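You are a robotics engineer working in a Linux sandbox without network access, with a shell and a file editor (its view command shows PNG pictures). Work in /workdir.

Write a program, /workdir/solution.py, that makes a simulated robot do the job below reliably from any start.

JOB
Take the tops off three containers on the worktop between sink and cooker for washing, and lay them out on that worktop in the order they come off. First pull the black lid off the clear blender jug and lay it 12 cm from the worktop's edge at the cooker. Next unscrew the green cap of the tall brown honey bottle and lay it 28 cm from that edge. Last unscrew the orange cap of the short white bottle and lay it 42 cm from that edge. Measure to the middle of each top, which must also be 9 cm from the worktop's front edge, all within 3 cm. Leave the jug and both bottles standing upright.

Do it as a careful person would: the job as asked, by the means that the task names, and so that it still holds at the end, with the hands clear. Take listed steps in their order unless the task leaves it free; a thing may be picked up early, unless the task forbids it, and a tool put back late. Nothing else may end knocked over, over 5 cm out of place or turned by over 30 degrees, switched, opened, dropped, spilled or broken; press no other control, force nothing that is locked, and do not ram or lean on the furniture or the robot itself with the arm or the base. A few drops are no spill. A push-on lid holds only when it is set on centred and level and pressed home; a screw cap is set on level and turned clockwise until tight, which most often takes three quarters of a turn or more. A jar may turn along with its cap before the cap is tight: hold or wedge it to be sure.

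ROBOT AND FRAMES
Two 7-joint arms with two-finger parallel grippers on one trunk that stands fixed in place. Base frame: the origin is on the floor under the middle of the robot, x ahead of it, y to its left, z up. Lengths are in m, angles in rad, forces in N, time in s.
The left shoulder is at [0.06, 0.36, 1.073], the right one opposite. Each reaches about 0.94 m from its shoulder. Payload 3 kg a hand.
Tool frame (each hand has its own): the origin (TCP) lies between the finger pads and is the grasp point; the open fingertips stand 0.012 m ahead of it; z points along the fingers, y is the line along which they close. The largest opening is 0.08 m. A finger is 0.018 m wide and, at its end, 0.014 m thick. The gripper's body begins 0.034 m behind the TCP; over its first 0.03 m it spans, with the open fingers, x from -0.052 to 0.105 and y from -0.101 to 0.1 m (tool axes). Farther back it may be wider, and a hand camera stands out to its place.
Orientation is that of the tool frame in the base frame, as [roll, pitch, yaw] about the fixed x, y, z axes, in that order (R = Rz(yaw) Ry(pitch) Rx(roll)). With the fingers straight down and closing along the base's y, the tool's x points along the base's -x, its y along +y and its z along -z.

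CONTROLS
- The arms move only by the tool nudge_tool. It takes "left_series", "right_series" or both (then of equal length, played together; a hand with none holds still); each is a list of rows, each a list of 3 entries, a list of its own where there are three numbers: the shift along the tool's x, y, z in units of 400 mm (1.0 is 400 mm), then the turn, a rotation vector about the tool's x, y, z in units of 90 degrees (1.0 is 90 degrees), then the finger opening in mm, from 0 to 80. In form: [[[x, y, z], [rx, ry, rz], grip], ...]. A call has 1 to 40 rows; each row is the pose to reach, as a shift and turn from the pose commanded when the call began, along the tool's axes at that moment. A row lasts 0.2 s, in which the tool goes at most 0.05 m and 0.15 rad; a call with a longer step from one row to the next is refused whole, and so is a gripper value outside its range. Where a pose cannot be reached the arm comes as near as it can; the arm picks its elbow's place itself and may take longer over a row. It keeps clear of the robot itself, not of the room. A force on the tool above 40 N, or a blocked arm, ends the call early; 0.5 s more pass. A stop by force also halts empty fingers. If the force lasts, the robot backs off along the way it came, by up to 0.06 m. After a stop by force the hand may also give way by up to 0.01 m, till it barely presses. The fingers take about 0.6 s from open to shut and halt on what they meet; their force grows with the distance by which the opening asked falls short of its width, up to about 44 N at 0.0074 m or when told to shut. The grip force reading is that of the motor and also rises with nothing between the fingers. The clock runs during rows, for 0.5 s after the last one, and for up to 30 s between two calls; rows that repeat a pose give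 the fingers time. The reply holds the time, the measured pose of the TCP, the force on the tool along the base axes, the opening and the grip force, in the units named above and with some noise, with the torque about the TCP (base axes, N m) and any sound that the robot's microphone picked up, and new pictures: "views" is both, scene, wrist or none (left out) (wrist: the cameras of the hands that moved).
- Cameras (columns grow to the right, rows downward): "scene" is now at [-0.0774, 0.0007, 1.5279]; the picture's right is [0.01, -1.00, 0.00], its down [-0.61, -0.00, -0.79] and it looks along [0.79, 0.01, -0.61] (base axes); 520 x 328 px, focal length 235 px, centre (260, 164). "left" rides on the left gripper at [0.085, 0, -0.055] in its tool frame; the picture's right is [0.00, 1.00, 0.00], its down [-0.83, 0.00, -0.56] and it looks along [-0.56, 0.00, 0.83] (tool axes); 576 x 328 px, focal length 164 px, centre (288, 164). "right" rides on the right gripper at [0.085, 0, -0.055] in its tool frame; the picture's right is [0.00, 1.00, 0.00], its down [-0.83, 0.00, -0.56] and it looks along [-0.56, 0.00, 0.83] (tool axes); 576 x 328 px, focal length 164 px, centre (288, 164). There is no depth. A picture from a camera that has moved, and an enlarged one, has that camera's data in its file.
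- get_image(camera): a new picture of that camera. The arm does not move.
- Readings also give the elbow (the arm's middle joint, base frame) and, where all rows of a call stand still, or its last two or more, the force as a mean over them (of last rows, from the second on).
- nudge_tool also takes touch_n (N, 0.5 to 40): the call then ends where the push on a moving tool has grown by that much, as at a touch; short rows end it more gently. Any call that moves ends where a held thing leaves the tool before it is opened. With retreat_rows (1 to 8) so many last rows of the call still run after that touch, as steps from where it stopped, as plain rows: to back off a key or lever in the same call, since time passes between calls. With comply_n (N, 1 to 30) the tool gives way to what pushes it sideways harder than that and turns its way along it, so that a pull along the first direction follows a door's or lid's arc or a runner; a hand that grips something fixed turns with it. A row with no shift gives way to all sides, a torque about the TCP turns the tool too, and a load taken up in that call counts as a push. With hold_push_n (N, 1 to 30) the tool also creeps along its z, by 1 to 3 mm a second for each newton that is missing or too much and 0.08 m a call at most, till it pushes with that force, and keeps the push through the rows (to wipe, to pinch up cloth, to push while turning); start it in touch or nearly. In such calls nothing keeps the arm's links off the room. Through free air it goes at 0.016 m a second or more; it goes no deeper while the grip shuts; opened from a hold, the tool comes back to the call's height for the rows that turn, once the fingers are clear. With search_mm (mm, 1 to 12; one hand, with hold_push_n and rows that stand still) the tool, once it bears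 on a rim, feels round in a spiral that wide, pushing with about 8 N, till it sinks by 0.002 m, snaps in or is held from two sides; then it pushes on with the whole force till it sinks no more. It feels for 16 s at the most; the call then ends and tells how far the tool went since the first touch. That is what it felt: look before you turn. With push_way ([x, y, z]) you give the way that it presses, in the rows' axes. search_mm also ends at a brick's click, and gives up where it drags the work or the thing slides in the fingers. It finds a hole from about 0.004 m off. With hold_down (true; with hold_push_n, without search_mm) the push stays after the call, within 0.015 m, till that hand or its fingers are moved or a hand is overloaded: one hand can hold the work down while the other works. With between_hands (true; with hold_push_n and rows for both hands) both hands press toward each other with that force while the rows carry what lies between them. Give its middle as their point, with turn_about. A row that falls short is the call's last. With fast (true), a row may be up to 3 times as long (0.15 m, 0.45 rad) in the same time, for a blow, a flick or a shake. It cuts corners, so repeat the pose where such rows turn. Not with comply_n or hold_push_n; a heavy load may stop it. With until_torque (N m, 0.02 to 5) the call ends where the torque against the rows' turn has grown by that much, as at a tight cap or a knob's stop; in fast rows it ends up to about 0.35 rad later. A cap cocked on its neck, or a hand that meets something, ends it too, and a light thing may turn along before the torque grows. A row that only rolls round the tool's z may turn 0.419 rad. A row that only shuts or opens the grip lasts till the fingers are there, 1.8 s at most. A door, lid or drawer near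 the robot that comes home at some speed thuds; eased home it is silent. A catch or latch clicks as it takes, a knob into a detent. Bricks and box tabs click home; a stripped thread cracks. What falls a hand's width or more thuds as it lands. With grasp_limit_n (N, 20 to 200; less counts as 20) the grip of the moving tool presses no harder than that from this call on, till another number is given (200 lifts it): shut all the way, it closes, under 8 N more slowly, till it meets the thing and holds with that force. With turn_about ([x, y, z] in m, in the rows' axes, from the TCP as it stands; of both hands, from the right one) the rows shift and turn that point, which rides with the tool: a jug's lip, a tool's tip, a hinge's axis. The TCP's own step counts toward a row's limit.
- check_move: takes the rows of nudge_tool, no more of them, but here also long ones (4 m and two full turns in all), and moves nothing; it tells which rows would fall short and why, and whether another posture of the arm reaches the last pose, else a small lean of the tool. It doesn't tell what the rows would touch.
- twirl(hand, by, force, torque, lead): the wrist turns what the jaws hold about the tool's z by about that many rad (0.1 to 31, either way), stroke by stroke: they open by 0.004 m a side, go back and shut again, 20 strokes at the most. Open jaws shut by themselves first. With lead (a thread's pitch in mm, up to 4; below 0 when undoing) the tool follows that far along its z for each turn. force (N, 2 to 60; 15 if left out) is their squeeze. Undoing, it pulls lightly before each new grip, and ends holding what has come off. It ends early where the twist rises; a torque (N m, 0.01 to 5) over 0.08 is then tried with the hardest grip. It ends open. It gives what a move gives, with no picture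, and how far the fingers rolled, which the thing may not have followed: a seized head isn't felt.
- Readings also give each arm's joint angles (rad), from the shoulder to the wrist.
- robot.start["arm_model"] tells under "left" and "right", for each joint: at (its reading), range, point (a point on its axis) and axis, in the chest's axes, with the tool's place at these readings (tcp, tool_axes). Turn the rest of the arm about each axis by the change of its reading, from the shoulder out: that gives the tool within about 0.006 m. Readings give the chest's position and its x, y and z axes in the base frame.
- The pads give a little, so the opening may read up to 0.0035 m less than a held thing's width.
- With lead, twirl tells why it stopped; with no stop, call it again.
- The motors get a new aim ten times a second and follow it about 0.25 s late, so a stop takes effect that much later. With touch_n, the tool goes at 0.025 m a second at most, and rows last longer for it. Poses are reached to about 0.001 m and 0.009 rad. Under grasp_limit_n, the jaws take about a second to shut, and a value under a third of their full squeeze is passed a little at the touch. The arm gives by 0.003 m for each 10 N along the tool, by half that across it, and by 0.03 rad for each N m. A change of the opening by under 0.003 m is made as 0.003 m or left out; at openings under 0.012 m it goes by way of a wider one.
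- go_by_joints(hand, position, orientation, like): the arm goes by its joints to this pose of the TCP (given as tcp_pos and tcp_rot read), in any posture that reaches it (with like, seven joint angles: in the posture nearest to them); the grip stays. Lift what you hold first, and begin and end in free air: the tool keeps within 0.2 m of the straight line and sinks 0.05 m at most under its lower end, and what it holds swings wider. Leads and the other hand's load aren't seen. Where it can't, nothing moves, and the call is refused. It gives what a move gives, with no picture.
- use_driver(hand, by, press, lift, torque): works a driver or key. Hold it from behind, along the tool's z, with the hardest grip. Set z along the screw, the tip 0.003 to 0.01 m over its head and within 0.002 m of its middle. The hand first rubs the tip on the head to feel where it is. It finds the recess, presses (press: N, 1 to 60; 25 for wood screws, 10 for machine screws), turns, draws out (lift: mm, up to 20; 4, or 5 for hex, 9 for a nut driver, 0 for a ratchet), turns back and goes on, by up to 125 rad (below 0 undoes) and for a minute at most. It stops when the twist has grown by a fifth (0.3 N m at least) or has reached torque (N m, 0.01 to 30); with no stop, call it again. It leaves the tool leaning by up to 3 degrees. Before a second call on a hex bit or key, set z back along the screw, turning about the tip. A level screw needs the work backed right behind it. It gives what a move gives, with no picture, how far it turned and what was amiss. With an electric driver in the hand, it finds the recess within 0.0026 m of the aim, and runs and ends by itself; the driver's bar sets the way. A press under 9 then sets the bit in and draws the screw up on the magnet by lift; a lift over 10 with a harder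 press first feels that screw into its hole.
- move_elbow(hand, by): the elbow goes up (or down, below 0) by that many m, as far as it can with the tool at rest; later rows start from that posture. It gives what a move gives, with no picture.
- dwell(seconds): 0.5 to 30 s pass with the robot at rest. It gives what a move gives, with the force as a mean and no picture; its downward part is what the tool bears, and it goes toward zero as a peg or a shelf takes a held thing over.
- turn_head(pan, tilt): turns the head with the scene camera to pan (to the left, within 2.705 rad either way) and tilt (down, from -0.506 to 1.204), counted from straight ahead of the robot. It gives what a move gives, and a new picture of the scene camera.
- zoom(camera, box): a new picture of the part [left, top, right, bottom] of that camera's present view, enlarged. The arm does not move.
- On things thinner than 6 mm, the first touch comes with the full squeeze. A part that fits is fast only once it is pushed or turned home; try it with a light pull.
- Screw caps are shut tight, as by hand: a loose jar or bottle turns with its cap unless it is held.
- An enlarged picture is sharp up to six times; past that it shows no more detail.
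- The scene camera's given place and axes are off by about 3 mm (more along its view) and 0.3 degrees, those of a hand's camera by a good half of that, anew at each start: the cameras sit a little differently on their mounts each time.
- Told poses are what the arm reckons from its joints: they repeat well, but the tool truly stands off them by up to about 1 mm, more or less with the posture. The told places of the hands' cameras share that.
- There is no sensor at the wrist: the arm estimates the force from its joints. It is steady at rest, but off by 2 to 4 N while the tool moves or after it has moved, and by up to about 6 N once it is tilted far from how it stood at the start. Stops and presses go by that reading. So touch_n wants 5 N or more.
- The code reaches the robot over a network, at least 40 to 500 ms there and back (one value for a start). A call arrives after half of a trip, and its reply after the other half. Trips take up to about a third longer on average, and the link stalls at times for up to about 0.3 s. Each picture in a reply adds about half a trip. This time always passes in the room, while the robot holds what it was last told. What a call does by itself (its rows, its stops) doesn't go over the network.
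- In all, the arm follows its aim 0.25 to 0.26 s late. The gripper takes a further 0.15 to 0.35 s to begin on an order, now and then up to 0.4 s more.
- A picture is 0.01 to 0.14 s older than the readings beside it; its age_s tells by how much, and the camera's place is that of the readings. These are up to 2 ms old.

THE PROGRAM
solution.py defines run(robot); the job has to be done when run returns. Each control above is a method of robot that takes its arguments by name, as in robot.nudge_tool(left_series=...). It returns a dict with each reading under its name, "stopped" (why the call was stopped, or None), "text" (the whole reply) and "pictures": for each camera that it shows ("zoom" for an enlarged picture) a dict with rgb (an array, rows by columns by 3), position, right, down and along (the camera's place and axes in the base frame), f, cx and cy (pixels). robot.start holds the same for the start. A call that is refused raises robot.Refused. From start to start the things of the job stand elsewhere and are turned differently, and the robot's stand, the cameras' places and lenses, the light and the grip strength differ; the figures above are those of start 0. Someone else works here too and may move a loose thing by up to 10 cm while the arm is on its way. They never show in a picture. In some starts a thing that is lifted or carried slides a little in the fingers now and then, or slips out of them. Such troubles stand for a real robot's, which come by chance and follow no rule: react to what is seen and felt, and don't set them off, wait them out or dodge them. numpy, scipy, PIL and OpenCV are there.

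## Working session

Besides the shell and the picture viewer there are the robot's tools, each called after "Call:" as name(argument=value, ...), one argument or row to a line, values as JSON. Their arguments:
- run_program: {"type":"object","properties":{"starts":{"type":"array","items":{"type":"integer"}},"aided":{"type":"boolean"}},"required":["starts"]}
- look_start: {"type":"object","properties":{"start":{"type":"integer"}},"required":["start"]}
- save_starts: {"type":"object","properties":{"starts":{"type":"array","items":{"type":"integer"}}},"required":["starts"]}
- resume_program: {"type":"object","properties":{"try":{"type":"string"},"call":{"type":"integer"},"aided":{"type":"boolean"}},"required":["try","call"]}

Start 0 reads:
clock: 0.0
left_tcp_pos: [0.4738, 0.2851, 1.3326]
left_tcp_rot: [-3.142, 0.002, 3.14]
left_ft_force: [0.0, 0.0, 0.0]
left_moment: [0.0, 0.0, 0.0]
left_gripper_width: 0.08
left_grasp_force: 0.0
left_joint angles: [0.106, -0.361, 0.054, 1.775, 0.019, 1.726, 0.159]
left_elbow: [0.025, 0.359, 1.3982]
right_tcp_pos: [0.5142, -0.1313, 1.3149]
right_tcp_rot: [-3.142, 0.0, 3.14]
right_ft_force: [0.0, 0.0, 0.0]
right_moment: [0.0, 0.0, 0.0]
right_gripper_width: 0.08
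right_grasp_force: 0.1
right_joint angles: [0.372, -0.106, 0.087, 1.562, 0.01, 1.686, 0.461]
right_elbow: [0.1019, -0.336, 1.3959]
chest position: [0.0001, 0.0, 1.073]
chest axes: [[1.0, -0.0002, 0.0], [0.0002, 1.0, 0.0], [0.0, 0.0, 1.0]]
head pan, tilt: [0.009, 0.656]
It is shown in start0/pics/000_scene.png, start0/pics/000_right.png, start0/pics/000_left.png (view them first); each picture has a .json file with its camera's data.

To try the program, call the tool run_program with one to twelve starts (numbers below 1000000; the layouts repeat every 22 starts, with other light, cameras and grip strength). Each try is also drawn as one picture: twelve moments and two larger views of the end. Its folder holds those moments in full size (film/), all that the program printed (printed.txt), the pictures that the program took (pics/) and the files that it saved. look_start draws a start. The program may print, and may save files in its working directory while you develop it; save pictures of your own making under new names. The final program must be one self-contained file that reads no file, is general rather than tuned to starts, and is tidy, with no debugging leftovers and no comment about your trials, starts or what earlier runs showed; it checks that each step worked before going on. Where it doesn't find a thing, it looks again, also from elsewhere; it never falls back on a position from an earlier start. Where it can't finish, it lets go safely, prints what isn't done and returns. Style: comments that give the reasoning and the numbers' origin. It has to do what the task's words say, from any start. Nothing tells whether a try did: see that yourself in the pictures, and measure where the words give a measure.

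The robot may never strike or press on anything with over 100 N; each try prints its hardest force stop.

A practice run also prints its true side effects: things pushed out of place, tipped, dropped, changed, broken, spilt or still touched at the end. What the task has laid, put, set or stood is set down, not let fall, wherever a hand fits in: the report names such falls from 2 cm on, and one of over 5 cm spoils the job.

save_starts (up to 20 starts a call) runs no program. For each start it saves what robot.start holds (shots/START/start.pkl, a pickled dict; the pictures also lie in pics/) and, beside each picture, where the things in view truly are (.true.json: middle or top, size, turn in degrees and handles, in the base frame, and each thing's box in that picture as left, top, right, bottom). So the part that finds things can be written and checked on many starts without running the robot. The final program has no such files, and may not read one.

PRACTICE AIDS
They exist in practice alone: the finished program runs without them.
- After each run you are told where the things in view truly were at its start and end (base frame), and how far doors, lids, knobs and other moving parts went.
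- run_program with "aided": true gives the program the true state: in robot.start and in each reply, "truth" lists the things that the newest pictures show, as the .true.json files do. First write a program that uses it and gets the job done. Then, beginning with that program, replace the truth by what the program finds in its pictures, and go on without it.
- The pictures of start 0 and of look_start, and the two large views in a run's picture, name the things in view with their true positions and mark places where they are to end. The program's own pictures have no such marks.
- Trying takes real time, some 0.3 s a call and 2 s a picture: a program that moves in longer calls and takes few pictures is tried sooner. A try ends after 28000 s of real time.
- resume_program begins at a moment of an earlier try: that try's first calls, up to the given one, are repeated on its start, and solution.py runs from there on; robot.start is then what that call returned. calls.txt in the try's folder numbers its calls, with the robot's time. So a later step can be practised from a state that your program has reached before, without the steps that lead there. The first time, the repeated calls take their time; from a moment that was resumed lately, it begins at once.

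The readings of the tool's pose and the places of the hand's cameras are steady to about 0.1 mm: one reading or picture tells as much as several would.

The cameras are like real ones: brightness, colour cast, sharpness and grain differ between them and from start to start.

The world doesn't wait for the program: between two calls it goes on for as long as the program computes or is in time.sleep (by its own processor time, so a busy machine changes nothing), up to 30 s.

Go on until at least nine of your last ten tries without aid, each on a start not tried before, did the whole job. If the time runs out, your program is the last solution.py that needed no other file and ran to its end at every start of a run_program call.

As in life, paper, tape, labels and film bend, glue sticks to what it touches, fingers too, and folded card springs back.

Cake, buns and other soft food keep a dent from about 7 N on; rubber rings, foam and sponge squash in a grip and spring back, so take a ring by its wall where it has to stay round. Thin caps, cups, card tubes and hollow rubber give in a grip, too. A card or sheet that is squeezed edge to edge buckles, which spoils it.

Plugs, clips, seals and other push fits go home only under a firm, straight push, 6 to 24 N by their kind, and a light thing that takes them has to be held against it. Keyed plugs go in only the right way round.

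```bash
cd /workdir; ls -laR . | head -50; cat start0/pics/*.json; nproc; free -g; python3 -c "import cv2, scipy, numpy; print(cv2.__version__, scipy.__version__, numpy.__version__)"
```

```text
.:
total 16
drwxr-xr-x  4 agent agent 4096 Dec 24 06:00 .
drwxr-xr-x 22 root  root  4096 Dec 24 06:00 ..
drwxr-xr-x  2 agent agent 4096 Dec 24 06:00 pics
drwxr-xr-x  3 agent agent 4096 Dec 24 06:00 start0

./pics:
total 8
drwxr-xr-x 2 agent agent 4096 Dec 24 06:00 .
drwxr-xr-x 4 agent agent 4096 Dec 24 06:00 ..

./start0:
total 12
drwxr-xr-x 3 agent agent 4096 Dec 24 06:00 .
drwxr-xr-x 4 agent agent 4096 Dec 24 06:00 ..
drwxr-xr-x 2 agent agent 4096 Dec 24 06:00 pics

./start0/pics:
total 812
drwxr-xr-x 2 agent agent   4096 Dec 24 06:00 .
drwxr-xr-x 3 agent agent   4096 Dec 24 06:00 ..
-rw-r--r-- 1 agent agent    197 Jan  1  1970 000_left.json
-rw-r--r-- 1 agent agent 247974 Jan  1  1970 000_left.png
-rw-r--r-- 1 agent agent    198 Jan  1  1970 000_right.json
-rw-r--r-- 1 agent agent 293437 Jan  1  1970 000_right.png
-rw-r--r-- 1 agent agent    196 Jan  1  1970 000_scene.json
-rw-r--r-- 1 agent agent 263611 Jan  1  1970 000_scene.png
{"position": [0.3885, 0.2851, 1.3874], "right": [0.0012, 1.0, -0.0009], "down": [0.8259, -0.0005, 0.5638], "along": [0.5638, -0.0015, -0.8259], "f": 163.8, "cx": 288.0, "cy": 164.0, "age_s": 0.034}{"position": [0.4287, -0.1304, 1.3711], "right": [0.0008, 1.0, -0.0009], "down": [0.8269, -0.0002, 0.5623], "along": [0.5623, -0.0012, -0.8269], "f": 163.8, "cx": 288.0, "cy": 164.0, "age_s": 0.056}{"position": [-0.0774, 0.0007, 1.5279], "right": [0.0077, -1.0, 0.0], "down": [-0.6097, -0.0047, -0.7926], "along": [0.7926, 0.0061, -0.6097], "f": 235.1, "cx": 260.0, "cy": 164.0, "age_s": 0.053}2
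               total        used        free      shared  buff/cache   available
Mem:               3           0           3           0           0           3
Swap:              0           0           0
4.12.0 1.16.1 2.3.5
```

View /workdir/start0/pics/000_scene.png

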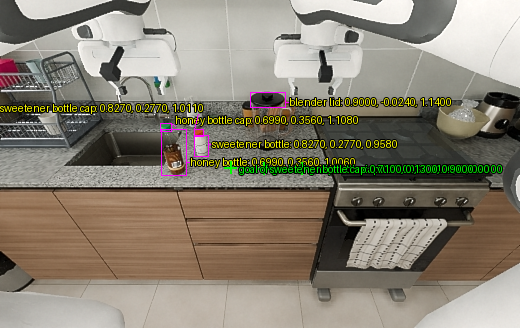

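View /workdir/start0/pics/000_right.png

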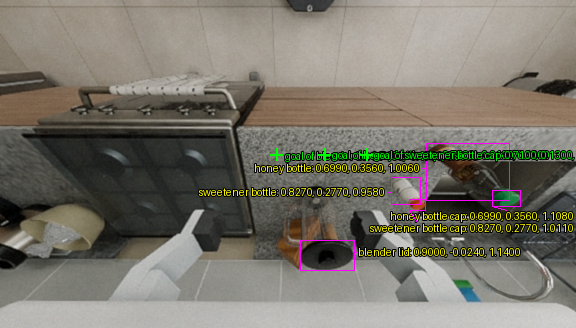

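View /workdir/start0/pics/000_left.png

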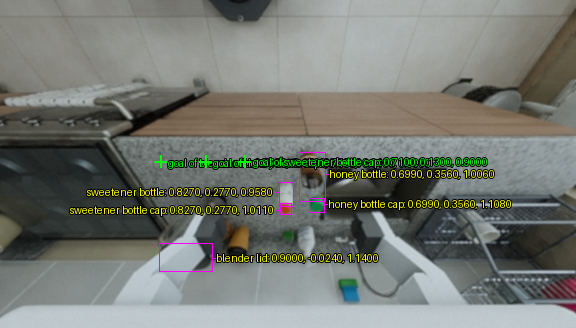

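Call:
save_starts(
  starts=[0,1,2,3,4,5,6,7,8,9,10,11,12,13,14,15,16,17,18,19],
)

```text
shots/0: start.pkl, pics/000_scene.true.json, pics/000_right.true.json, pics/000_left.true.json
shots/1: start.pkl, pics/000_scene.true.json, pics/000_right.true.json, pics/000_left.true.json
shots/2: start.pkl, pics/000_scene.true.json, pics/000_right.true.json, pics/000_left.true.json
shots/3: start.pkl, pics/000_scene.true.json, pics/000_right.true.json, pics/000_left.true.json
shots/4: start.pkl, pics/000_scene.true.json, pics/000_right.true.json, pics/000_left.true.json
shots/5: start.pkl, pics/000_scene.true.json, pics/000_right.true.json, pics/000_left.true.json
shots/6: start.pkl, pics/000_scene.true.json, pics/000_right.true.json, pics/000_left.true.json
shots/7: start.pkl, pics/000_scene.true.json, pics/000_right.true.json, pics/000_left.true.json
shots/8: start.pkl, pics/000_scene.true.json, pics/000_right.true.json, pics/000_left.true.json
shots/9: start.pkl, pics/000_scene.true.json, pics/000_right.true.json, pics/000_left.true.json
shots/10: start.pkl, pics/000_scene.true.json, pics/000_right.true.json, pics/000_left.true.json
shots/11: start.pkl, pics/000_scene.true.json, pics/000_right.true.json, pics/000_left.true.json
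shots/12: start.pkl, pics/000_scene.true.json, pics/000_right.true.json, pics/000_left.true.json
shots/13: start.pkl, pics/000_scene.true.json, pics/000_right.true.json, pics/000_left.true.json
shots/14: start.pkl, pics/000_scene.true.json, pics/000_right.true.json, pics/000_left.true.json
shots/15: start.pkl, pics/000_scene.true.json, pics/000_right.true.json, pics/000_left.true.json
shots/16: start.pkl, pics/000_scene.true.json, pics/000_right.true.json, pics/000_left.true.json
shots/17: start.pkl, pics/000_scene.true.json, pics/000_right.true.json, pics/000_left.true.json
shots/18: start.pkl, pics/000_scene.true.json, pics/000_right.true.json, pics/000_left.true.json
shots/19: start.pkl, pics/000_scene.true.json, pics/000_right.true.json, pics/000_left.true.json
```

Call:
save_starts(
  starts=[20,21,22,23,24,25],
)

```text
shots/20: start.pkl, pics/000_scene.true.json, pics/000_right.true.json, pics/000_left.true.json
shots/21: start.pkl, pics/000_scene.true.json, pics/000_right.true.json, pics/000_left.true.json
shots/22: start.pkl, pics/000_scene.true.json, pics/000_right.true.json, pics/000_left.true.json
shots/23: start.pkl, pics/000_scene.true.json, pics/000_right.true.json, pics/000_left.true.json
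shots/24: start.pkl, pics/000_scene.true.json, pics/000_right.true.json, pics/000_left.true.json
shots/25: start.pkl, pics/000_scene.true.json, pics/000_right.true.json, pics/000_left.true.json
```

```bash
cd /workdir; ls -R shots/0; cat shots/0/pics/*.true.json; python3 -c "
import pickle
d=pickle.load(open('shots/0/start.pkl','rb'))
for k,v in d.items():
    if k=='pictures':
        for c,p in v.items(): print(c,{kk:(vv if kk!='rgb' else vv.shape) for kk,vv in p.items()})
    else: print(k,':',v)
"
```

```text
shots/0:
pics
start.pkl

shots/0/pics:
000_left.json
000_left.png
000_left.true.json
000_right.json
000_right.png
000_right.true.json
000_scene.json
000_scene.png
000_scene.true.json
{"time_s": 0.0, "things": [{"name": "blender lid", "centre": [0.9, -0.024, 1.14], "size": [0.148, 0.148, 0.037], "yaw": -105.0, "tilt": 0, "foot_top_z": [1.121, 1.158], "handles": [[0.9, -0.024, 1.151]], "box": [159, 243, 212, 271]}, {"name": "sink worktop", "top": [0.83, 0.07, 0.9], "size": [0.64, 0.36], "yaw": -90.0}, {"name": "honey bottle", "centre": [0.699, 0.356, 1.006], "size": [0.066, 0.066, 0.213], "yaw": 164.0, "tilt": 0, "foot_top_z": [0.9, 1.113], "box": [299, 152, 325, 201]}, {"name": "honey bottle cap", "centre": [0.699, 0.356, 1.108], "size": [0.036, 0.036, 0.016], "yaw": 164.0, "tilt": 0, "foot_top_z": [1.1, 1.116], "box": [309, 198, 324, 212]}, {"name": "sweetener bottle", "centre": [0.827, 0.277, 0.958], "size": [0.052, 0.052, 0.116], "yaw": 19.0, "tilt": 0, "foot_top_z": [0.9, 1.016], "box": [279, 182, 293, 206]}, {"name": "sweetener bottle cap", "centre": [0.827, 0.277, 1.011], "size": [0.036, 0.036, 0.016], "yaw": 19.0, "tilt": 0, "foot_top_z": [1.003, 1.019], "box": [280, 203, 291, 214]}]}{"time_s": 0.0, "things": [{"name": "blender lid", "centre": [0.9, -0.024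, 1.14], "size": [0.148, 0.148, 0.037], "yaw": -105.0, "tilt": 0, "foot_top_z": [1.121, 1.158], "handles": [[0.9, -0.024, 1.151]], "box": [300, 240, 354, 270]}, {"name": "sink worktop", "top": [0.83, 0.07, 0.9], "size": [0.64, 0.36], "yaw": -90.0}, {"name": "honey bottle", "centre": [0.699, 0.356, 1.006], "size": [0.066, 0.066, 0.213], "yaw": 164.0, "tilt": 0, "foot_top_z": [0.9, 1.113], "box": [426, 143, 509, 200]}, {"name": "honey bottle cap", "centre": [0.699, 0.356, 1.108], "size": [0.036, 0.036, 0.016], "yaw": 164.0, "tilt": 0, "foot_top_z": [1.1, 1.116], "box": [492, 190, 520, 206]}, {"name": "sweetener bottle", "centre": [0.827, 0.277, 0.958], "size": [0.052, 0.052, 0.116], "yaw": 19.0, "tilt": 0, "foot_top_z": [0.9, 1.016], "box": [391, 177, 420, 204]}, {"name": "sweetener bottle cap", "centre": [0.827, 0.277, 1.011], "size": [0.036, 0.036, 0.016], "yaw": 19.0, "tilt": 0, "foot_top_z": [1.003, 1.019], "box": [409, 199, 425, 210]}]}{"time_s": 0.0, "things": [{"name": "blender lid", "centre": [0.9, -0.024, 1.14], "size": [0.148, 0.148, 0.037], "yaw": -105.0, "tilt": 0, "foot_top_z": [1.121, 1.158], "handles": [[0.9, -0.024, 1.151]], "box": [250, 92, 285, 107]}, {"name": "sink worktop", "top": [0.83, 0.07, 0.9], "size": [0.64, 0.36], "yaw": -90.0}, {"name": "honey bottle", "centre": [0.699, 0.356, 1.006], "size": [0.066, 0.066, 0.213], "yaw": 164.0, "tilt": 0, "foot_top_z": [0.9, 1.113], "box": [161, 129, 186, 175]}, {"name": "honey bottle cap", "centre": [0.699, 0.356, 1.108], "size": [0.036, 0.036, 0.016], "yaw": 164.0, "tilt": 0, "foot_top_z": [1.1, 1.116], "box": [160, 123, 171, 131]}, {"name": "sweetener bottle", "centre": [0.827, 0.277, 0.958], "size": [0.052, 0.052, 0.116], "yaw": 19.0, "tilt": 0, "foot_top_z": [0.9, 1.016], "box": [194, 135, 208, 156]}, {"name":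 "sweetener bottle cap", "centre": [0.827, 0.277, 1.011], "size": [0.036, 0.036, 0.016], "yaw": 19.0, "tilt": 0, "foot_top_z": [1.003, 1.019], "box": [194, 129, 203, 136]}]}stopped : None
text : clock: 0.0
left_tcp_pos: [0.4738, 0.2851, 1.3326]
left_tcp_rot: [-3.142, 0.002, 3.14]
left_ft_force: [0.0, 0.0, 0.0]
left_moment: [0.0, 0.0, 0.0]
left_gripper_width: 0.08
left_grasp_force: 0.0
left_joint angles: [0.106, -0.361, 0.054, 1.775, 0.019, 1.726, 0.159]
left_elbow: [0.025, 0.359, 1.3982]
right_tcp_pos: [0.5142, -0.1313, 1.3149]
right_tcp_rot: [-3.142, 0.0, 3.14]
right_ft_force: [0.0, 0.0, 0.0]
right_moment: [0.0, 0.0, 0.0]
right_gripper_width: 0.08
right_grasp_force: 0.1
right_joint angles: [0.372, -0.106, 0.087, 1.562, 0.01, 1.686, 0.461]
right_elbow: [0.1019, -0.336, 1.3959]
chest position: [0.0001, 0.0, 1.073]
chest axes: [[1.0, -0.0002, 0.0], [0.0002, 1.0, 0.0], [0.0, 0.0, 1.0]]
head pan, tilt: [0.009, 0.656]
clock : 0.0
left_tcp_pos : [0.4738, 0.2851, 1.3326]
left_tcp_rot : [-3.142, 0.002, 3.14]
left_ft_force : [0.0, 0.0, 0.0]
left_moment : [0.0, 0.0, 0.0]
left_gripper_width : 0.08
left_grasp_force : 0.0
left_joint angles : [0.106, -0.361, 0.054, 1.775, 0.019, 1.726, 0.159]
left_elbow : [0.025, 0.359, 1.3982]
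right_tcp_pos : [0.5142, -0.1313, 1.3149]
right_tcp_rot : [-3.142, 0.0, 3.14]
right_ft_force : [0.0, 0.0, 0.0]
right_moment : [0.0, 0.0, 0.0]
right_gripper_width : 0.08
right_grasp_force : 0.1
right_joint angles : [0.372, -0.106, 0.087, 1.562, 0.01, 1.686, 0.461]
right_elbow : [0.1019, -0.336, 1.3959]
chest position : [0.0001, 0.0, 1.073]
chest axes : [[1.0, -0.0002, 0.0], [0.0002, 1.0, 0.0], [0.0, 0.0, 1.0]]
head pan, tilt : [0.009, 0.656]
scene {'position': array([-7.7400e-02,  7.0000e-04,  1.5279e+00]), 'right': array([ 0.0077, -1.    ,  0.    ]), 'down': array([-0.6097, -0.0047, -0.7926]), 'along': array([ 0.7926,  0.0061, -0.6097]), 'f': 235.1, 'cx': 260.0, 'cy': 164.0, 'age_s': 0.053, 'rgb': (328, 520, 3)}
right {'position': array([ 0.4287, -0.1304,  1.3711]), 'right': array([ 8.e-04,  1.e+00, -9.e-04]), 'down': array([ 8.269e-01, -2.000e-04,  5.623e-01]), 'along': array([ 0.5623, -0.0012, -0.8269]), 'f': 163.8, 'cx': 288.0, 'cy': 164.0, 'age_s': 0.056, 'rgb': (328, 576, 3)}
left {'position': array([0.3885, 0.2851, 1.3874]), 'right': array([ 1.2e-03,  1.0e+00, -9.0e-04]), 'down': array([ 8.259e-01, -5.000e-04,  5.638e-01]), 'along': array([ 0.5638, -0.0015, -0.8259]), 'f': 163.8, 'cx': 288.0, 'cy': 164.0, 'age_s': 0.034, 'rgb': (328, 576, 3)}
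arm_model : {'left': {'at': [0.10681, -0.36128, 0.05358, 1.7743, 0.01902, 1.72648, 0.1583], 'range': [[-2.86234, 2.86234], [-1.72788, 1.72788], [-2.86234, 2.86234], [0.10472, 3.03687], [-2.86234, 2.86234], [-0.57596, 3.12414], [-3.64774, 2.07694]], 'point': [[0.06, 0.36, 0.0], [0.06, 0.36, 0.0], [-0.0511, 0.3719, 0.2956], [0.0251, 0.3593, 0.3247], [0.3865, 0.2994, 0.4663], [0.3865, 0.2994, 0.4663], [0.4735, 0.2853, 0.3595]], 'axis': [[0.0, 0.0, -1.0], [0.1066, 0.9943, 0.0], [0.3515, -0.0377, -0.9354], [0.1563, 0.9875, 0.019], [-0.975, 0.1574, -0.1566], [0.1593, 0.9872, 0.0002], [-0.0016, 0.0, 1.0]], 'slides': [False, False, False, False, False, False, False], 'tcp': [0.4737, 0.2853, 0.2595], 'tool_axes': [[-1.0, 0.0016, -0.0016], [0.0016, 1.0, 0.0], [0.0016, 0.0, -1.0]]}, 'right': {'at': [0.37158, -0.10647, 0.08692, 1.56207, 0.0096, 1.68616, 0.46042], 'range': [[-2.86234, 2.86234], [-1.72788, 1.72788], [-2.86234, 2.86234], [0.10472, 3.03687], [-2.86234, 2.86234], [-0.57596, 3.12414], [-3.64774, 2.07694]], 'point': [[0.06, -0.36, 0.0], [0.06, -0.36, 0.0], [0.0287, -0.3722, 0.3142], [0.1022, -0.3359, 0.3229], [0.4354, -0.1703, 0.4489], [0.4354, -0.1703, 0.4489], [0.5142, -0.1313, 0.3419]], 'axis': [[0.0, 0.0, 1.0], [-0.3631, 0.9318, 0.0], [-0.0991, -0.0386, 0.9943], [-0.4421, 0.8969, -0.0092], [0.8906, 0.4402, 0.1146], [-0.4431, 0.8965, 0.0003], [-0.0005, 0.0001, -1.0]], 'slides': [False, False, False, False, False, False, False], 'tcp': [0.5142, -0.1313, 0.2419], 'tool_axes': [[-1.0, 0.0014, 0.0005], [0.0014, 1.0, 0.0001], [-0.0005, 0.0001, -1.0]]}}
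```

```bash
cd /workdir; mkdir -p dev; cat > dev/summ.py <<'E'
import pickle, json, numpy as np, glob
for s in range(26):
    d=pickle.load(open(f'shots/{s}/start.pkl','rb'))
    T={}
    for c in ['scene','left','right']:
        for t in json.load(open(f'shots/{s}/pics/000_{c}.true.json'))['things']:
            T[t['name']]=t
    print('---',s,'L',d['left_tcp_pos'],'R',d['right_tcp_pos'],d['head pan, tilt'], d['chest position'], round(d['pictures']['scene']['f']), round(d['pictures']['left']['f']))
    for n,t in T.items():
        print('   ',n,t.get('centre',t.get('top')),t['size'],t['yaw'],t.get('foot_top_z',''),t.get('handles',''))
E
python3 dev/summ.py
```

```text
--- 0 L [0.4738, 0.2851, 1.3326] R [0.5142, -0.1313, 1.3149] [0.009, 0.656] [0.0001, 0.0, 1.073] 235 164
    blender lid [0.9, -0.024, 1.14] [0.148, 0.148, 0.037] -105.0 [1.121, 1.158] [[0.9, -0.024, 1.151]]
    sink worktop [0.83, 0.07, 0.9] [0.64, 0.36] -90.0  
    honey bottle [0.699, 0.356, 1.006] [0.066, 0.066, 0.213] 164.0 [0.9, 1.113] 
    honey bottle cap [0.699, 0.356, 1.108] [0.036, 0.036, 0.016] 164.0 [1.1, 1.116] 
    sweetener bottle [0.827, 0.277, 0.958] [0.052, 0.052, 0.116] 19.0 [0.9, 1.016] 
    sweetener bottle cap [0.827, 0.277, 1.011] [0.036, 0.036, 0.016] 19.0 [1.003, 1.019] 
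--- 1 L [0.4358, 0.2149, 1.3413] R [0.5568, -0.2003, 1.2969] [0.157, 0.62] [-0.0, 0.0001, 1.0729] 220 164
    blender lid [0.85, -0.205, 1.14] [0.148, 0.148, 0.037] -105.0 [1.121, 1.158] [[0.85, -0.205, 1.151]]
    sink worktop [0.78, -0.03, 0.9] [0.64, 0.36] -90.0  
    honey bottle [0.881, 0.181, 1.006] [0.066, 0.066, 0.213] 95.0 [0.9, 1.113] 
    honey bottle cap [0.881, 0.181, 1.108] [0.036, 0.036, 0.016] 95.0 [1.1, 1.116] 
    sweetener bottle [0.703, 0.123, 0.958] [0.052, 0.052, 0.116] -110.0 [0.9, 1.016] 
    sweetener bottle cap [0.703, 0.123, 1.011] [0.036, 0.036, 0.016] -110.0 [1.003, 1.019] 
    blender jug [0.85, -0.232, 1.015] [0.196, 0.138, 0.23] -90.0 [0.9, 1.13] [[0.85, -0.316, 1.035]]
--- 2 L [0.5707, 0.3485, 1.3484] R [0.5534, -0.1797, 1.2813] [-0.086, 0.489] [0.0001, -0.0, 1.0729] 252 164
    blender lid [0.8, -0.052, 1.14] [0.148, 0.148, 0.037] -105.0 [1.121, 1.158] [[0.8, -0.052, 1.151]]
    sink worktop [0.73, 0.07, 0.9] [0.64, 0.36] -90.0  
    honey bottle [0.768, 0.111, 1.006] [0.066, 0.066, 0.213] -94.0 [0.9, 1.113] 
    honey bottle cap [0.768, 0.111, 1.108] [0.036, 0.036, 0.016] -94.0 [1.1, 1.116] 
    sweetener bottle [0.878, 0.308, 0.958] [0.052, 0.052, 0.116] 35.0 [0.9, 1.016] 
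    sweetener bottle cap [0.878, 0.308, 1.011] [0.036, 0.036, 0.016] 35.0 [1.003, 1.019] 
    blender jug [0.8, -0.079, 1.015] [0.196, 0.138, 0.23] -90.0 [0.9, 1.13] [[0.8, -0.163, 1.035]]
--- 3 L [0.4436, 0.2595, 1.2844] R [0.4898, -0.1808, 1.3393] [-0.068, 0.524] [-0.0, 0.0001, 1.0731] 234 164
    blender lid [0.8, -0.132, 1.14] [0.148, 0.148, 0.037] -105.0 [1.121, 1.158] [[0.8, -0.132, 1.151]]
    sink worktop [0.73, 0.02, 0.9] [0.64, 0.36] -90.0  
    honey bottle [0.599, 0.264, 1.006] [0.066, 0.066, 0.213] -126.0 [0.9, 1.113] 
    honey bottle cap [0.599, 0.264, 1.108] [0.036, 0.036, 0.016] -126.0 [1.1, 1.116] 
    sweetener bottle [0.845, 0.103, 0.958] [0.052, 0.052, 0.116] 179.0 [0.9, 1.016] 
    sweetener bottle cap [0.845, 0.103, 1.011] [0.036, 0.036, 0.016] 179.0 [1.003, 1.019] 
--- 4 L [0.5776, 0.2626, 1.3297] R [0.5609, -0.2033, 1.3159] [-0.03, 0.559] [-0.0, 0.0, 1.0731] 220 164
    blender lid [0.85, -0.142, 1.14] [0.148, 0.148, 0.037] -105.0 [1.121, 1.158] [[0.85, -0.142, 1.151]]
    sink worktop [0.78, 0.02, 0.9] [0.64, 0.36] -90.0  
    honey bottle [0.873, 0.166, 1.006] [0.066, 0.066, 0.213] -70.0 [0.9, 1.113] 
    honey bottle cap [0.873, 0.166, 1.108] [0.036, 0.036, 0.016] -69.0 [1.1, 1.116] 
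    sweetener bottle [0.87, 0.274, 0.958] [0.052, 0.052, 0.116] 19.0 [0.9, 1.016] 
    sweetener bottle cap [0.87, 0.274, 1.011] [0.036, 0.036, 0.016] 19.0 [1.003, 1.019] 
    blender jug [0.85, -0.169, 1.015] [0.196, 0.138, 0.23] -90.0 [0.9, 1.13] [[0.85, -0.253, 1.035]]
--- 5 L [0.4885, 0.1654, 1.3763] R [0.5873, -0.3223, 1.3214] [-0.129, 0.436] [-0.0, 0.0, 1.0731] 211 164
    blender lid [0.9, -0.21, 1.14] [0.148, 0.148, 0.037] -105.0 [1.121, 1.158] [[0.9, -0.21, 1.151]]
    sink worktop [0.83, -0.03, 0.9] [0.64, 0.36] -90.0  
    honey bottle [0.803, -0.078, 1.006] [0.066, 0.066, 0.213] -110.0 [0.9, 1.113] 
    honey bottle cap [0.803, -0.078, 1.108] [0.036, 0.036, 0.016] -110.0 [1.1, 1.116] 
    sweetener bottle [0.755, 0.094, 0.958] [0.052, 0.052, 0.116] 3.0 [0.9, 1.016] 
    sweetener bottle cap [0.755, 0.094, 1.011] [0.036, 0.036, 0.016] 3.0 [1.003, 1.019] 
--- 6 L [0.5303, 0.2927, 1.3116] R [0.5148, -0.0886, 1.3009] [0.278, 0.719] [0.0, 0.0, 1.073] 197 164
    blender lid [0.85, -0.107, 1.14] [0.148, 0.148, 0.037] -105.0 [1.121, 1.158] [[0.85, -0.107, 1.151]]
    sink worktop [0.78, 0.07, 0.9] [0.64, 0.36] -90.0  
    honey bottle [0.913, 0.152, 1.006] [0.066, 0.066, 0.213] 129.0 [0.9, 1.113] 
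    honey bottle cap [0.913, 0.152, 1.108] [0.036, 0.036, 0.016] 130.0 [1.1, 1.116] 
    sweetener bottle [0.755, 0.245, 0.958] [0.052, 0.052, 0.116] -77.0 [0.9, 1.016] 
    sweetener bottle cap [0.755, 0.245, 1.011] [0.036, 0.036, 0.016] -77.0 [1.003, 1.019] 
--- 7 L [0.4952, 0.2894, 1.3789] R [0.469, -0.1262, 1.3552] [0.129, 0.422] [-0.0002, -0.0001, 1.073] 199 164
    blender lid [0.9, -0.101, 1.14] [0.148, 0.148, 0.037] -105.0 [1.121, 1.158] [[0.9, -0.101, 1.151]]
    sink worktop [0.83, 0.02, 0.9] [0.64, 0.36] -90.0  
    honey bottle [0.782, 0.166, 1.006] [0.066, 0.066, 0.213] 45.0 [0.9, 1.113] 
    honey bottle cap [0.782, 0.166, 1.108] [0.036, 0.036, 0.016] 45.0 [1.1, 1.116] 
    sweetener bottle [0.825, 0.302, 0.958] [0.052, 0.052, 0.116] -60.0 [0.9, 1.016] 
    sweetener bottle cap [0.825, 0.302, 1.011] [0.036, 0.036, 0.016] -60.0 [1.003, 1.019] 
--- 8 L [0.5827, 0.2486, 1.3275] R [0.4627, -0.145, 1.3659] [0.134, 0.574] [-0.0, -0.0001, 1.0729] 226 164
    blender lid [0.85, -0.175, 1.14] [0.148, 0.148, 0.037] -105.0 [1.121, 1.158] [[0.85, -0.175, 1.151]]
    sink worktop [0.78, -0.03, 0.9] [0.64, 0.36] -90.0  
    honey bottle [0.896, -0.044, 1.006] [0.066, 0.066, 0.213] -20.0 [0.9, 1.113] 
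    honey bottle cap [0.896, -0.044, 1.108] [0.036, 0.036, 0.016] -20.0 [1.1, 1.116] 
    sweetener bottle [0.939, 0.285, 0.958] [0.052, 0.052, 0.116] 7.0 [0.9, 1.016] 
    sweetener bottle cap [0.939, 0.285, 1.011] [0.036, 0.036, 0.016] 7.0 [1.003, 1.019] 
--- 9 L [0.5296, 0.238, 1.3622] R [0.5566, -0.1324, 1.2853] [0.175, 0.625] [0.0001, -0.0001, 1.0729] 246 164
    blender lid [0.8, -0.093, 1.14] [0.148, 0.148, 0.037] -105.0 [1.121, 1.158] [[0.8, -0.093, 1.151]]
    sink worktop [0.73, 0.02, 0.9] [0.64, 0.36] -90.0  
    honey bottle [0.827, 0.033, 1.006] [0.066, 0.066, 0.213] -14.0 [0.9, 1.113] 
    honey bottle cap [0.827, 0.033, 1.108] [0.036, 0.036, 0.016] -14.0 [1.1, 1.116] 
    sweetener bottle [0.615, 0.298, 0.958] [0.052, 0.052, 0.116] 22.0 [0.9, 1.016] 
    sweetener bottle cap [0.615, 0.298, 1.011] [0.036, 0.036, 0.016] 22.0 [1.003, 1.019] 
    blender jug [0.8, -0.12, 1.015] [0.196, 0.138, 0.23] -90.0 [0.9, 1.13] [[0.8, -0.204, 1.035]]
--- 10 L [0.4482, 0.1875, 1.2864] R [0.6081, -0.2132, 1.2853] [0.297, 0.639] [0.0001, -0.0, 1.073] 202 164
    blender lid [0.85, -0.139, 1.14] [0.148, 0.148, 0.037] -105.0 [1.121, 1.158] [[0.85, -0.139, 1.151]]
    sink worktop [0.78, 0.02, 0.9] [0.64, 0.36] -90.0  
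    honey bottle [0.96, 0.257, 1.006] [0.066, 0.066, 0.213] 54.0 [0.9, 1.113] 
    honey bottle cap [0.96, 0.257, 1.108] [0.036, 0.036, 0.016] 54.0 [1.1, 1.116] 
    sweetener bottle [0.869, 0.012, 0.958] [0.052, 0.052, 0.116] -109.0 [0.9, 1.016] 
    sweetener bottle cap [0.869, 0.012, 1.011] [0.036, 0.036, 0.016] -109.0 [1.003, 1.019] 
    blender jug [0.85, -0.166, 1.015] [0.196, 0.138, 0.23] -90.0 [0.9, 1.13] [[0.85, -0.25, 1.035]]
--- 11 L [0.427, 0.2299, 1.3788] R [0.4585, -0.1566, 1.3593] [-0.18, 0.634] [-0.0, -0.0, 1.073] 269 164
    blender lid [0.9, -0.096, 1.14] [0.148, 0.148, 0.037] -105.0 [1.121, 1.158] [[0.9, -0.096, 1.151]]
    sink worktop [0.83, 0.02, 0.9] [0.64, 0.36] -90.0  
    honey bottle [0.955, 0.224, 1.006] [0.066, 0.066, 0.213] 176.0 [0.9, 1.113] 
    honey bottle cap [0.955, 0.224, 1.108] [0.036, 0.036, 0.016] 176.0 [1.1, 1.116] 
    sweetener bottle [0.645, 0.18, 0.958] [0.052, 0.052, 0.116] -96.0 [0.9, 1.016] 
    sweetener bottle cap [0.645, 0.18, 1.011] [0.036, 0.036, 0.016] -96.0 [1.003, 1.019] 
--- 12 L [0.4382, 0.208, 1.3764] R [0.4607, -0.1534, 1.3458] [-0.234, 0.44] [0.0001, 0.0, 1.0731] 201 164
    blender lid [0.85, -0.148, 1.14] [0.148, 0.148, 0.037] -105.0 [1.121, 1.158] [[0.85, -0.148, 1.151]]
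    sink worktop [0.78, 0.02, 0.9] [0.64, 0.36] -90.0  
    honey bottle [0.914, 0.008, 1.006] [0.066, 0.066, 0.213] -120.0 [0.9, 1.113] 
    honey bottle cap [0.914, 0.008, 1.108] [0.036, 0.036, 0.016] -120.0 [1.1, 1.116] 
    sweetener bottle [0.702, 0.256, 0.958] [0.052, 0.052, 0.116] -38.0 [0.9, 1.016] 
    sweetener bottle cap [0.702, 0.256, 1.011] [0.036, 0.036, 0.016] -38.0 [1.003, 1.019] 
--- 13 L [0.5193, 0.2367, 1.3021] R [0.5893, -0.235, 1.287] [0.04, 0.606] [-0.0, 0.0, 1.0728] 236 164
    blender lid [0.874, -0.19, 1.14] [0.148, 0.148, 0.037] -105.0 [1.121, 1.158] [[0.874, -0.19, 1.151]]
    sink worktop [0.78, 0.02, 0.9] [0.64, 0.36] -90.0  
    honey bottle [0.935, 0.178, 1.006] [0.066, 0.066, 0.213] 125.0 [0.9, 1.113] 
    honey bottle cap [0.935, 0.178, 1.108] [0.036, 0.036, 0.016] 125.0 [1.1, 1.116] 
    sweetener bottle [0.735, 0.212, 0.958] [0.052, 0.052, 0.116] -120.0 [0.9, 1.016] 
    sweetener bottle cap [0.735, 0.212, 1.011] [0.036, 0.036, 0.016] -120.0 [1.003, 1.019] 
    blender jug [0.874, -0.217, 1.015] [0.196, 0.138, 0.23] -90.0 [0.9, 1.13] [[0.874, -0.301, 1.035]]
--- 14 L [0.531, 0.3293, 1.2897] R [0.4714, -0.1162, 1.3318] [0.272, 0.426] [0.0001, -0.0, 1.073] 197 164
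    blender lid [0.85, -0.113, 1.14] [0.148, 0.148, 0.037] -105.0 [1.121, 1.158] [[0.85, -0.113, 1.151]]
    sink worktop [0.78, 0.07, 0.9] [0.64, 0.36] -90.0  
    honey bottle [0.751, 0.27, 1.006] [0.066, 0.066, 0.213] 95.0 [0.9, 1.113] 
    honey bottle cap [0.751, 0.27, 1.108] [0.036, 0.036, 0.016] 95.0 [1.1, 1.116] 
    sweetener bottle [0.644, 0.223, 0.958] [0.052, 0.052, 0.116] 77.0 [0.9, 1.016] 
    sweetener bottle cap [0.644, 0.223, 1.011] [0.036, 0.036, 0.016] 77.0 [1.003, 1.019] 
--- 15 L [0.4135, 0.2544, 1.3713] R [0.48, -0.0725, 1.3364] [-0.079, 0.555] [-0.0, -0.0002, 1.0728] 265 164
    blender lid [0.8, -0.125, 1.14] [0.148, 0.148, 0.037] -105.0 [1.121, 1.158] [[0.8, -0.125, 1.151]]
    sink worktop [0.73, 0.02, 0.9] [0.64, 0.36] -90.0  
    honey bottle [0.835, 0.254, 1.006] [0.066, 0.066, 0.213] -140.0 [0.9, 1.113] 
    honey bottle cap [0.835, 0.254, 1.108] [0.036, 0.036, 0.016] -140.0 [1.1, 1.116] 
    sweetener bottle [0.601, 0.334, 0.958] [0.052, 0.052, 0.116] -85.0 [0.9, 1.016] 
    sweetener bottle cap [0.601, 0.334, 1.011] [0.036, 0.036, 0.016] -85.0 [1.003, 1.019] 
--- 16 L [0.5488, 0.225, 1.2934] R [0.4674, -0.1293, 1.2884] [-0.122, 0.578] [0.0002, -0.0, 1.0729] 215 164
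    blender lid [0.8, -0.16, 1.14] [0.148, 0.148, 0.037] -105.0 [1.121, 1.158] [[0.8, -0.16, 1.151]]
    sink worktop [0.73, 0.02, 0.9] [0.64, 0.36] -90.0  
    honey bottle [0.816, 0.216, 1.006] [0.066, 0.066, 0.213] 37.0 [0.9, 1.113] 
    honey bottle cap [0.816, 0.216, 1.108] [0.036, 0.036, 0.016] 37.0 [1.1, 1.116] 
    sweetener bottle [0.845, 0.056, 0.958] [0.052, 0.052, 0.116] 73.0 [0.9, 1.016] 
    sweetener bottle cap [0.845, 0.056, 1.011] [0.036, 0.036, 0.016] 73.0 [1.003, 1.019] 
    blender jug [0.8, -0.187, 1.015] [0.196, 0.138, 0.23] -90.0 [0.9, 1.13] [[0.8, -0.271, 1.035]]
--- 17 L [0.4275, 0.2295, 1.3593] R [0.4763, -0.0918, 1.3443] [0.162, 0.445] [-0.0, 0.0001, 1.0731] 229 164
    blender lid [0.8, -0.09, 1.14] [0.148, 0.148, 0.037] -105.0 [1.121, 1.158] [[0.8, -0.09, 1.151]]
    sink worktop [0.73, 0.02, 0.9] [0.64, 0.36] -90.0  
    honey bottle [0.895, 0.228, 1.006] [0.066, 0.066, 0.213] 14.0 [0.9, 1.113] 
    honey bottle cap [0.895, 0.228, 1.108] [0.036, 0.036, 0.016] 15.0 [1.1, 1.116] 
    sweetener bottle [0.793, 0.231, 0.958] [0.052, 0.052, 0.116] 15.0 [0.9, 1.016] 
    sweetener bottle cap [0.793, 0.231, 1.011] [0.036, 0.036, 0.016] 15.0 [1.003, 1.019] 
--- 18 L [0.5008, 0.2691, 1.2783] R [0.4653, -0.1377, 1.3467] [0.079, 0.632] [0.0002, 0.0, 1.0731] 241 164
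    blender lid [0.8, -0.059, 1.14] [0.148, 0.148, 0.037] -105.0 [1.121, 1.158] [[0.8, -0.059, 1.151]]
    sink worktop [0.73, 0.07, 0.9] [0.64, 0.36] -90.0  
    honey bottle [0.736, 0.172, 1.006] [0.066, 0.066, 0.213] -94.0 [0.9, 1.113] 
    honey bottle cap [0.736, 0.172, 1.108] [0.036, 0.036, 0.016] -94.0 [1.1, 1.116] 
    sweetener bottle [0.9, 0.332, 0.958] [0.052, 0.052, 0.116] 173.0 [0.9, 1.016] 
    sweetener bottle cap [0.9, 0.332, 1.011] [0.036, 0.036, 0.016] 173.0 [1.003, 1.019] 
--- 19 L [0.5118, 0.3454, 1.302] R [0.5578, -0.1482, 1.3057] [-0.005, 0.609] [0.0002, 0.0001, 1.073] 196 164
    blender lid [0.85, -0.155, 1.14] [0.148, 0.148, 0.037] -105.0 [1.121, 1.158] [[0.85, -0.155, 1.151]]
    sink worktop [0.78, 0.02, 0.9] [0.64, 0.36] -90.0  
    honey bottle [0.753, 0.044, 1.006] [0.066, 0.066, 0.213] 166.0 [0.9, 1.113] 
    honey bottle cap [0.753, 0.044, 1.108] [0.036, 0.036, 0.016] 166.0 [1.1, 1.116] 
    sweetener bottle [0.78, 0.327, 0.958] [0.052, 0.052, 0.116] -99.0 [0.9, 1.016] 
    sweetener bottle cap [0.78, 0.327, 1.011] [0.036, 0.036, 0.016] -99.0 [1.003, 1.019] 
    blender jug [0.85, -0.182, 1.015] [0.196, 0.138, 0.23] -90.0 [0.9, 1.13] [[0.85, -0.266, 1.035]]
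--- 20 L [0.5292, 0.274, 1.3609] R [0.4606, -0.1521, 1.3357] [-0.045, 0.581] [0.0, 0.0, 1.073] 213 164
    blender lid [0.85, -0.083, 1.14] [0.148, 0.148, 0.037] -105.0 [1.121, 1.158] [[0.85, -0.083, 1.151]]
    sink worktop [0.78, 0.02, 0.9] [0.64, 0.36] -90.0  
    honey bottle [0.894, 0.347, 1.006] [0.066, 0.066, 0.213] -6.0 [0.9, 1.113] 
    honey bottle cap [0.894, 0.347, 1.108] [0.036, 0.036, 0.016] -6.0 [1.1, 1.116] 
    sweetener bottle [0.838, 0.216, 0.958] [0.052, 0.052, 0.116] -7.0 [0.9, 1.016] 
    sweetener bottle cap [0.838, 0.216, 1.011] [0.036, 0.036, 0.016] -7.0 [1.003, 1.019] 
--- 21 L [0.4388, 0.2071, 1.3773] R [0.5428, -0.116, 1.3084] [0.349, 0.693] [0.0, 0.0, 1.0729] 203 164
    blender lid [0.85, -0.059, 1.14] [0.148, 0.148, 0.037] -105.0 [1.121, 1.158] [[0.85, -0.059, 1.151]]
    sink worktop [0.78, 0.07, 0.9] [0.64, 0.36] -90.0  
    honey bottle [0.658, 0.285, 1.006] [0.066, 0.066, 0.213] 170.0 [0.9, 1.113] 
    honey bottle cap [0.658, 0.285, 1.108] [0.036, 0.036, 0.016] 170.0 [1.1, 1.116] 
    sweetener bottle [0.826, 0.095, 0.958] [0.052, 0.052, 0.116] 79.0 [0.9, 1.016] 
    sweetener bottle cap [0.826, 0.095, 1.011] [0.036, 0.036, 0.016] 79.0 [1.003, 1.019] 
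    blender jug [0.85, -0.086, 1.015] [0.196, 0.138, 0.23] -90.0 [0.9, 1.13] [[0.85, -0.17, 1.035]]
--- 22 L [0.445, 0.3346, 1.3687] R [0.4084, -0.0409, 1.347] [-0.079, 0.375] [0.0001, 0.0001, 1.0729] 208 164
    blender lid [0.9, -0.024, 1.14] [0.148, 0.148, 0.037] -105.0 [1.121, 1.158] [[0.9, -0.024, 1.151]]
    sink worktop [0.83, 0.07, 0.9] [0.64, 0.36] -90.0  
    honey bottle [0.699, 0.356, 1.006] [0.066, 0.066, 0.213] 164.0 [0.9, 1.113] 
    honey bottle cap [0.699, 0.356, 1.108] [0.036, 0.036, 0.016] 165.0 [1.1, 1.116] 
    sweetener bottle [0.827, 0.277, 0.958] [0.052, 0.052, 0.116] 19.0 [0.9, 1.016] 
    sweetener bottle cap [0.827, 0.277, 1.011] [0.036, 0.036, 0.016] 19.0 [1.003, 1.019] 
--- 23 L [0.4954, 0.2403, 1.3792] R [0.5647, -0.2021, 1.3127] [-0.162, 0.616] [-0.0001, -0.0, 1.073] 199 164
    blender lid [0.85, -0.205, 1.14] [0.148, 0.148, 0.037] -105.0 [1.121, 1.158] [[0.85, -0.205, 1.151]]
    sink worktop [0.78, -0.03, 0.9] [0.64, 0.36] -90.0  
    honey bottle [0.881, 0.181, 1.006] [0.066, 0.066, 0.213] 95.0 [0.9, 1.113] 
    honey bottle cap [0.881, 0.181, 1.108] [0.036, 0.036, 0.016] 95.0 [1.1, 1.116] 
    sweetener bottle [0.703, 0.123, 0.958] [0.052, 0.052, 0.116] -110.0 [0.9, 1.016] 
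    sweetener bottle cap [0.703, 0.123, 1.011] [0.036, 0.036, 0.016] -110.0 [1.003, 1.019] 
    blender jug [0.85, -0.232, 1.015] [0.196, 0.138, 0.23] -90.0 [0.9, 1.13] [[0.85, -0.316, 1.035]]
--- 24 L [0.5582, 0.3111, 1.3073] R [0.4042, -0.0723, 1.3732] [0.131, 0.679] [0.0001, -0.0002, 1.0729] 194 164
    blender lid [0.8, -0.052, 1.14] [0.148, 0.148, 0.037] -105.0 [1.121, 1.158] [[0.8, -0.052, 1.151]]
    sink worktop [0.73, 0.07, 0.9] [0.64, 0.36] -90.0  
    honey bottle [0.768, 0.111, 1.006] [0.066, 0.066, 0.213] -94.0 [0.9, 1.113] 
    honey bottle cap [0.768, 0.111, 1.108] [0.036, 0.036, 0.016] -94.0 [1.1, 1.116] 
    sweetener bottle [0.878, 0.308, 0.958] [0.052, 0.052, 0.116] 35.0 [0.9, 1.016] 
    sweetener bottle cap [0.878, 0.308, 1.011] [0.036, 0.036, 0.016] 35.0 [1.003, 1.019] 
--- 25 L [0.5258, 0.3425, 1.3001] R [0.5287, -0.1026, 1.282] [-0.12, 0.63] [-0.0001, 0.0001, 1.0731] 208 164
    blender lid [0.8, -0.132, 1.14] [0.148, 0.148, 0.037] -105.0 [1.121, 1.158] [[0.8, -0.132, 1.151]]
    sink worktop [0.73, 0.02, 0.9] [0.64, 0.36] -90.0  
    honey bottle [0.599, 0.264, 1.006] [0.066, 0.066, 0.213] -126.0 [0.9, 1.113] 
    honey bottle cap [0.599, 0.264, 1.108] [0.036, 0.036, 0.016] -126.0 [1.1, 1.116] 
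    sweetener bottle [0.845, 0.103, 0.958] [0.052, 0.052, 0.116] 179.0 [0.9, 1.016] 
    sweetener bottle cap [0.845, 0.103, 1.011] [0.036, 0.036, 0.016] 179.0 [1.003, 1.019] 
    blender jug [0.8, -0.159, 1.015] [0.196, 0.138, 0.23] -90.0 [0.9, 1.13] [[0.8, -0.243, 1.035]]
```

```bash
cd /workdir; cat > dev/mont.py <<'E'
import pickle, numpy as np, cv2, sys
for part,rng in enumerate([range(0,6),range(6,12),range(12,18),range(18,24)]):
    ims=[]
    for s in rng:
        d=pickle.load(open(f'shots/{s}/start.pkl','rb'))
        im=d['pictures']['scene']['rgb'][40:240,60:460,::-1]
        im=cv2.resize(im,None,fx=2,fy=2,interpolation=cv2.INTER_CUBIC)
        cv2.putText(im,str(s),(5,25),0,1,(0,0,255),2)
        ims.append(im)
    cv2.imwrite(f'dev/m{part}.png',np.vstack([np.hstack(ims[i:i+2]) for i in range(0,6,2)]))
E
python3 dev/mont.py
```

```text
(no output)
```

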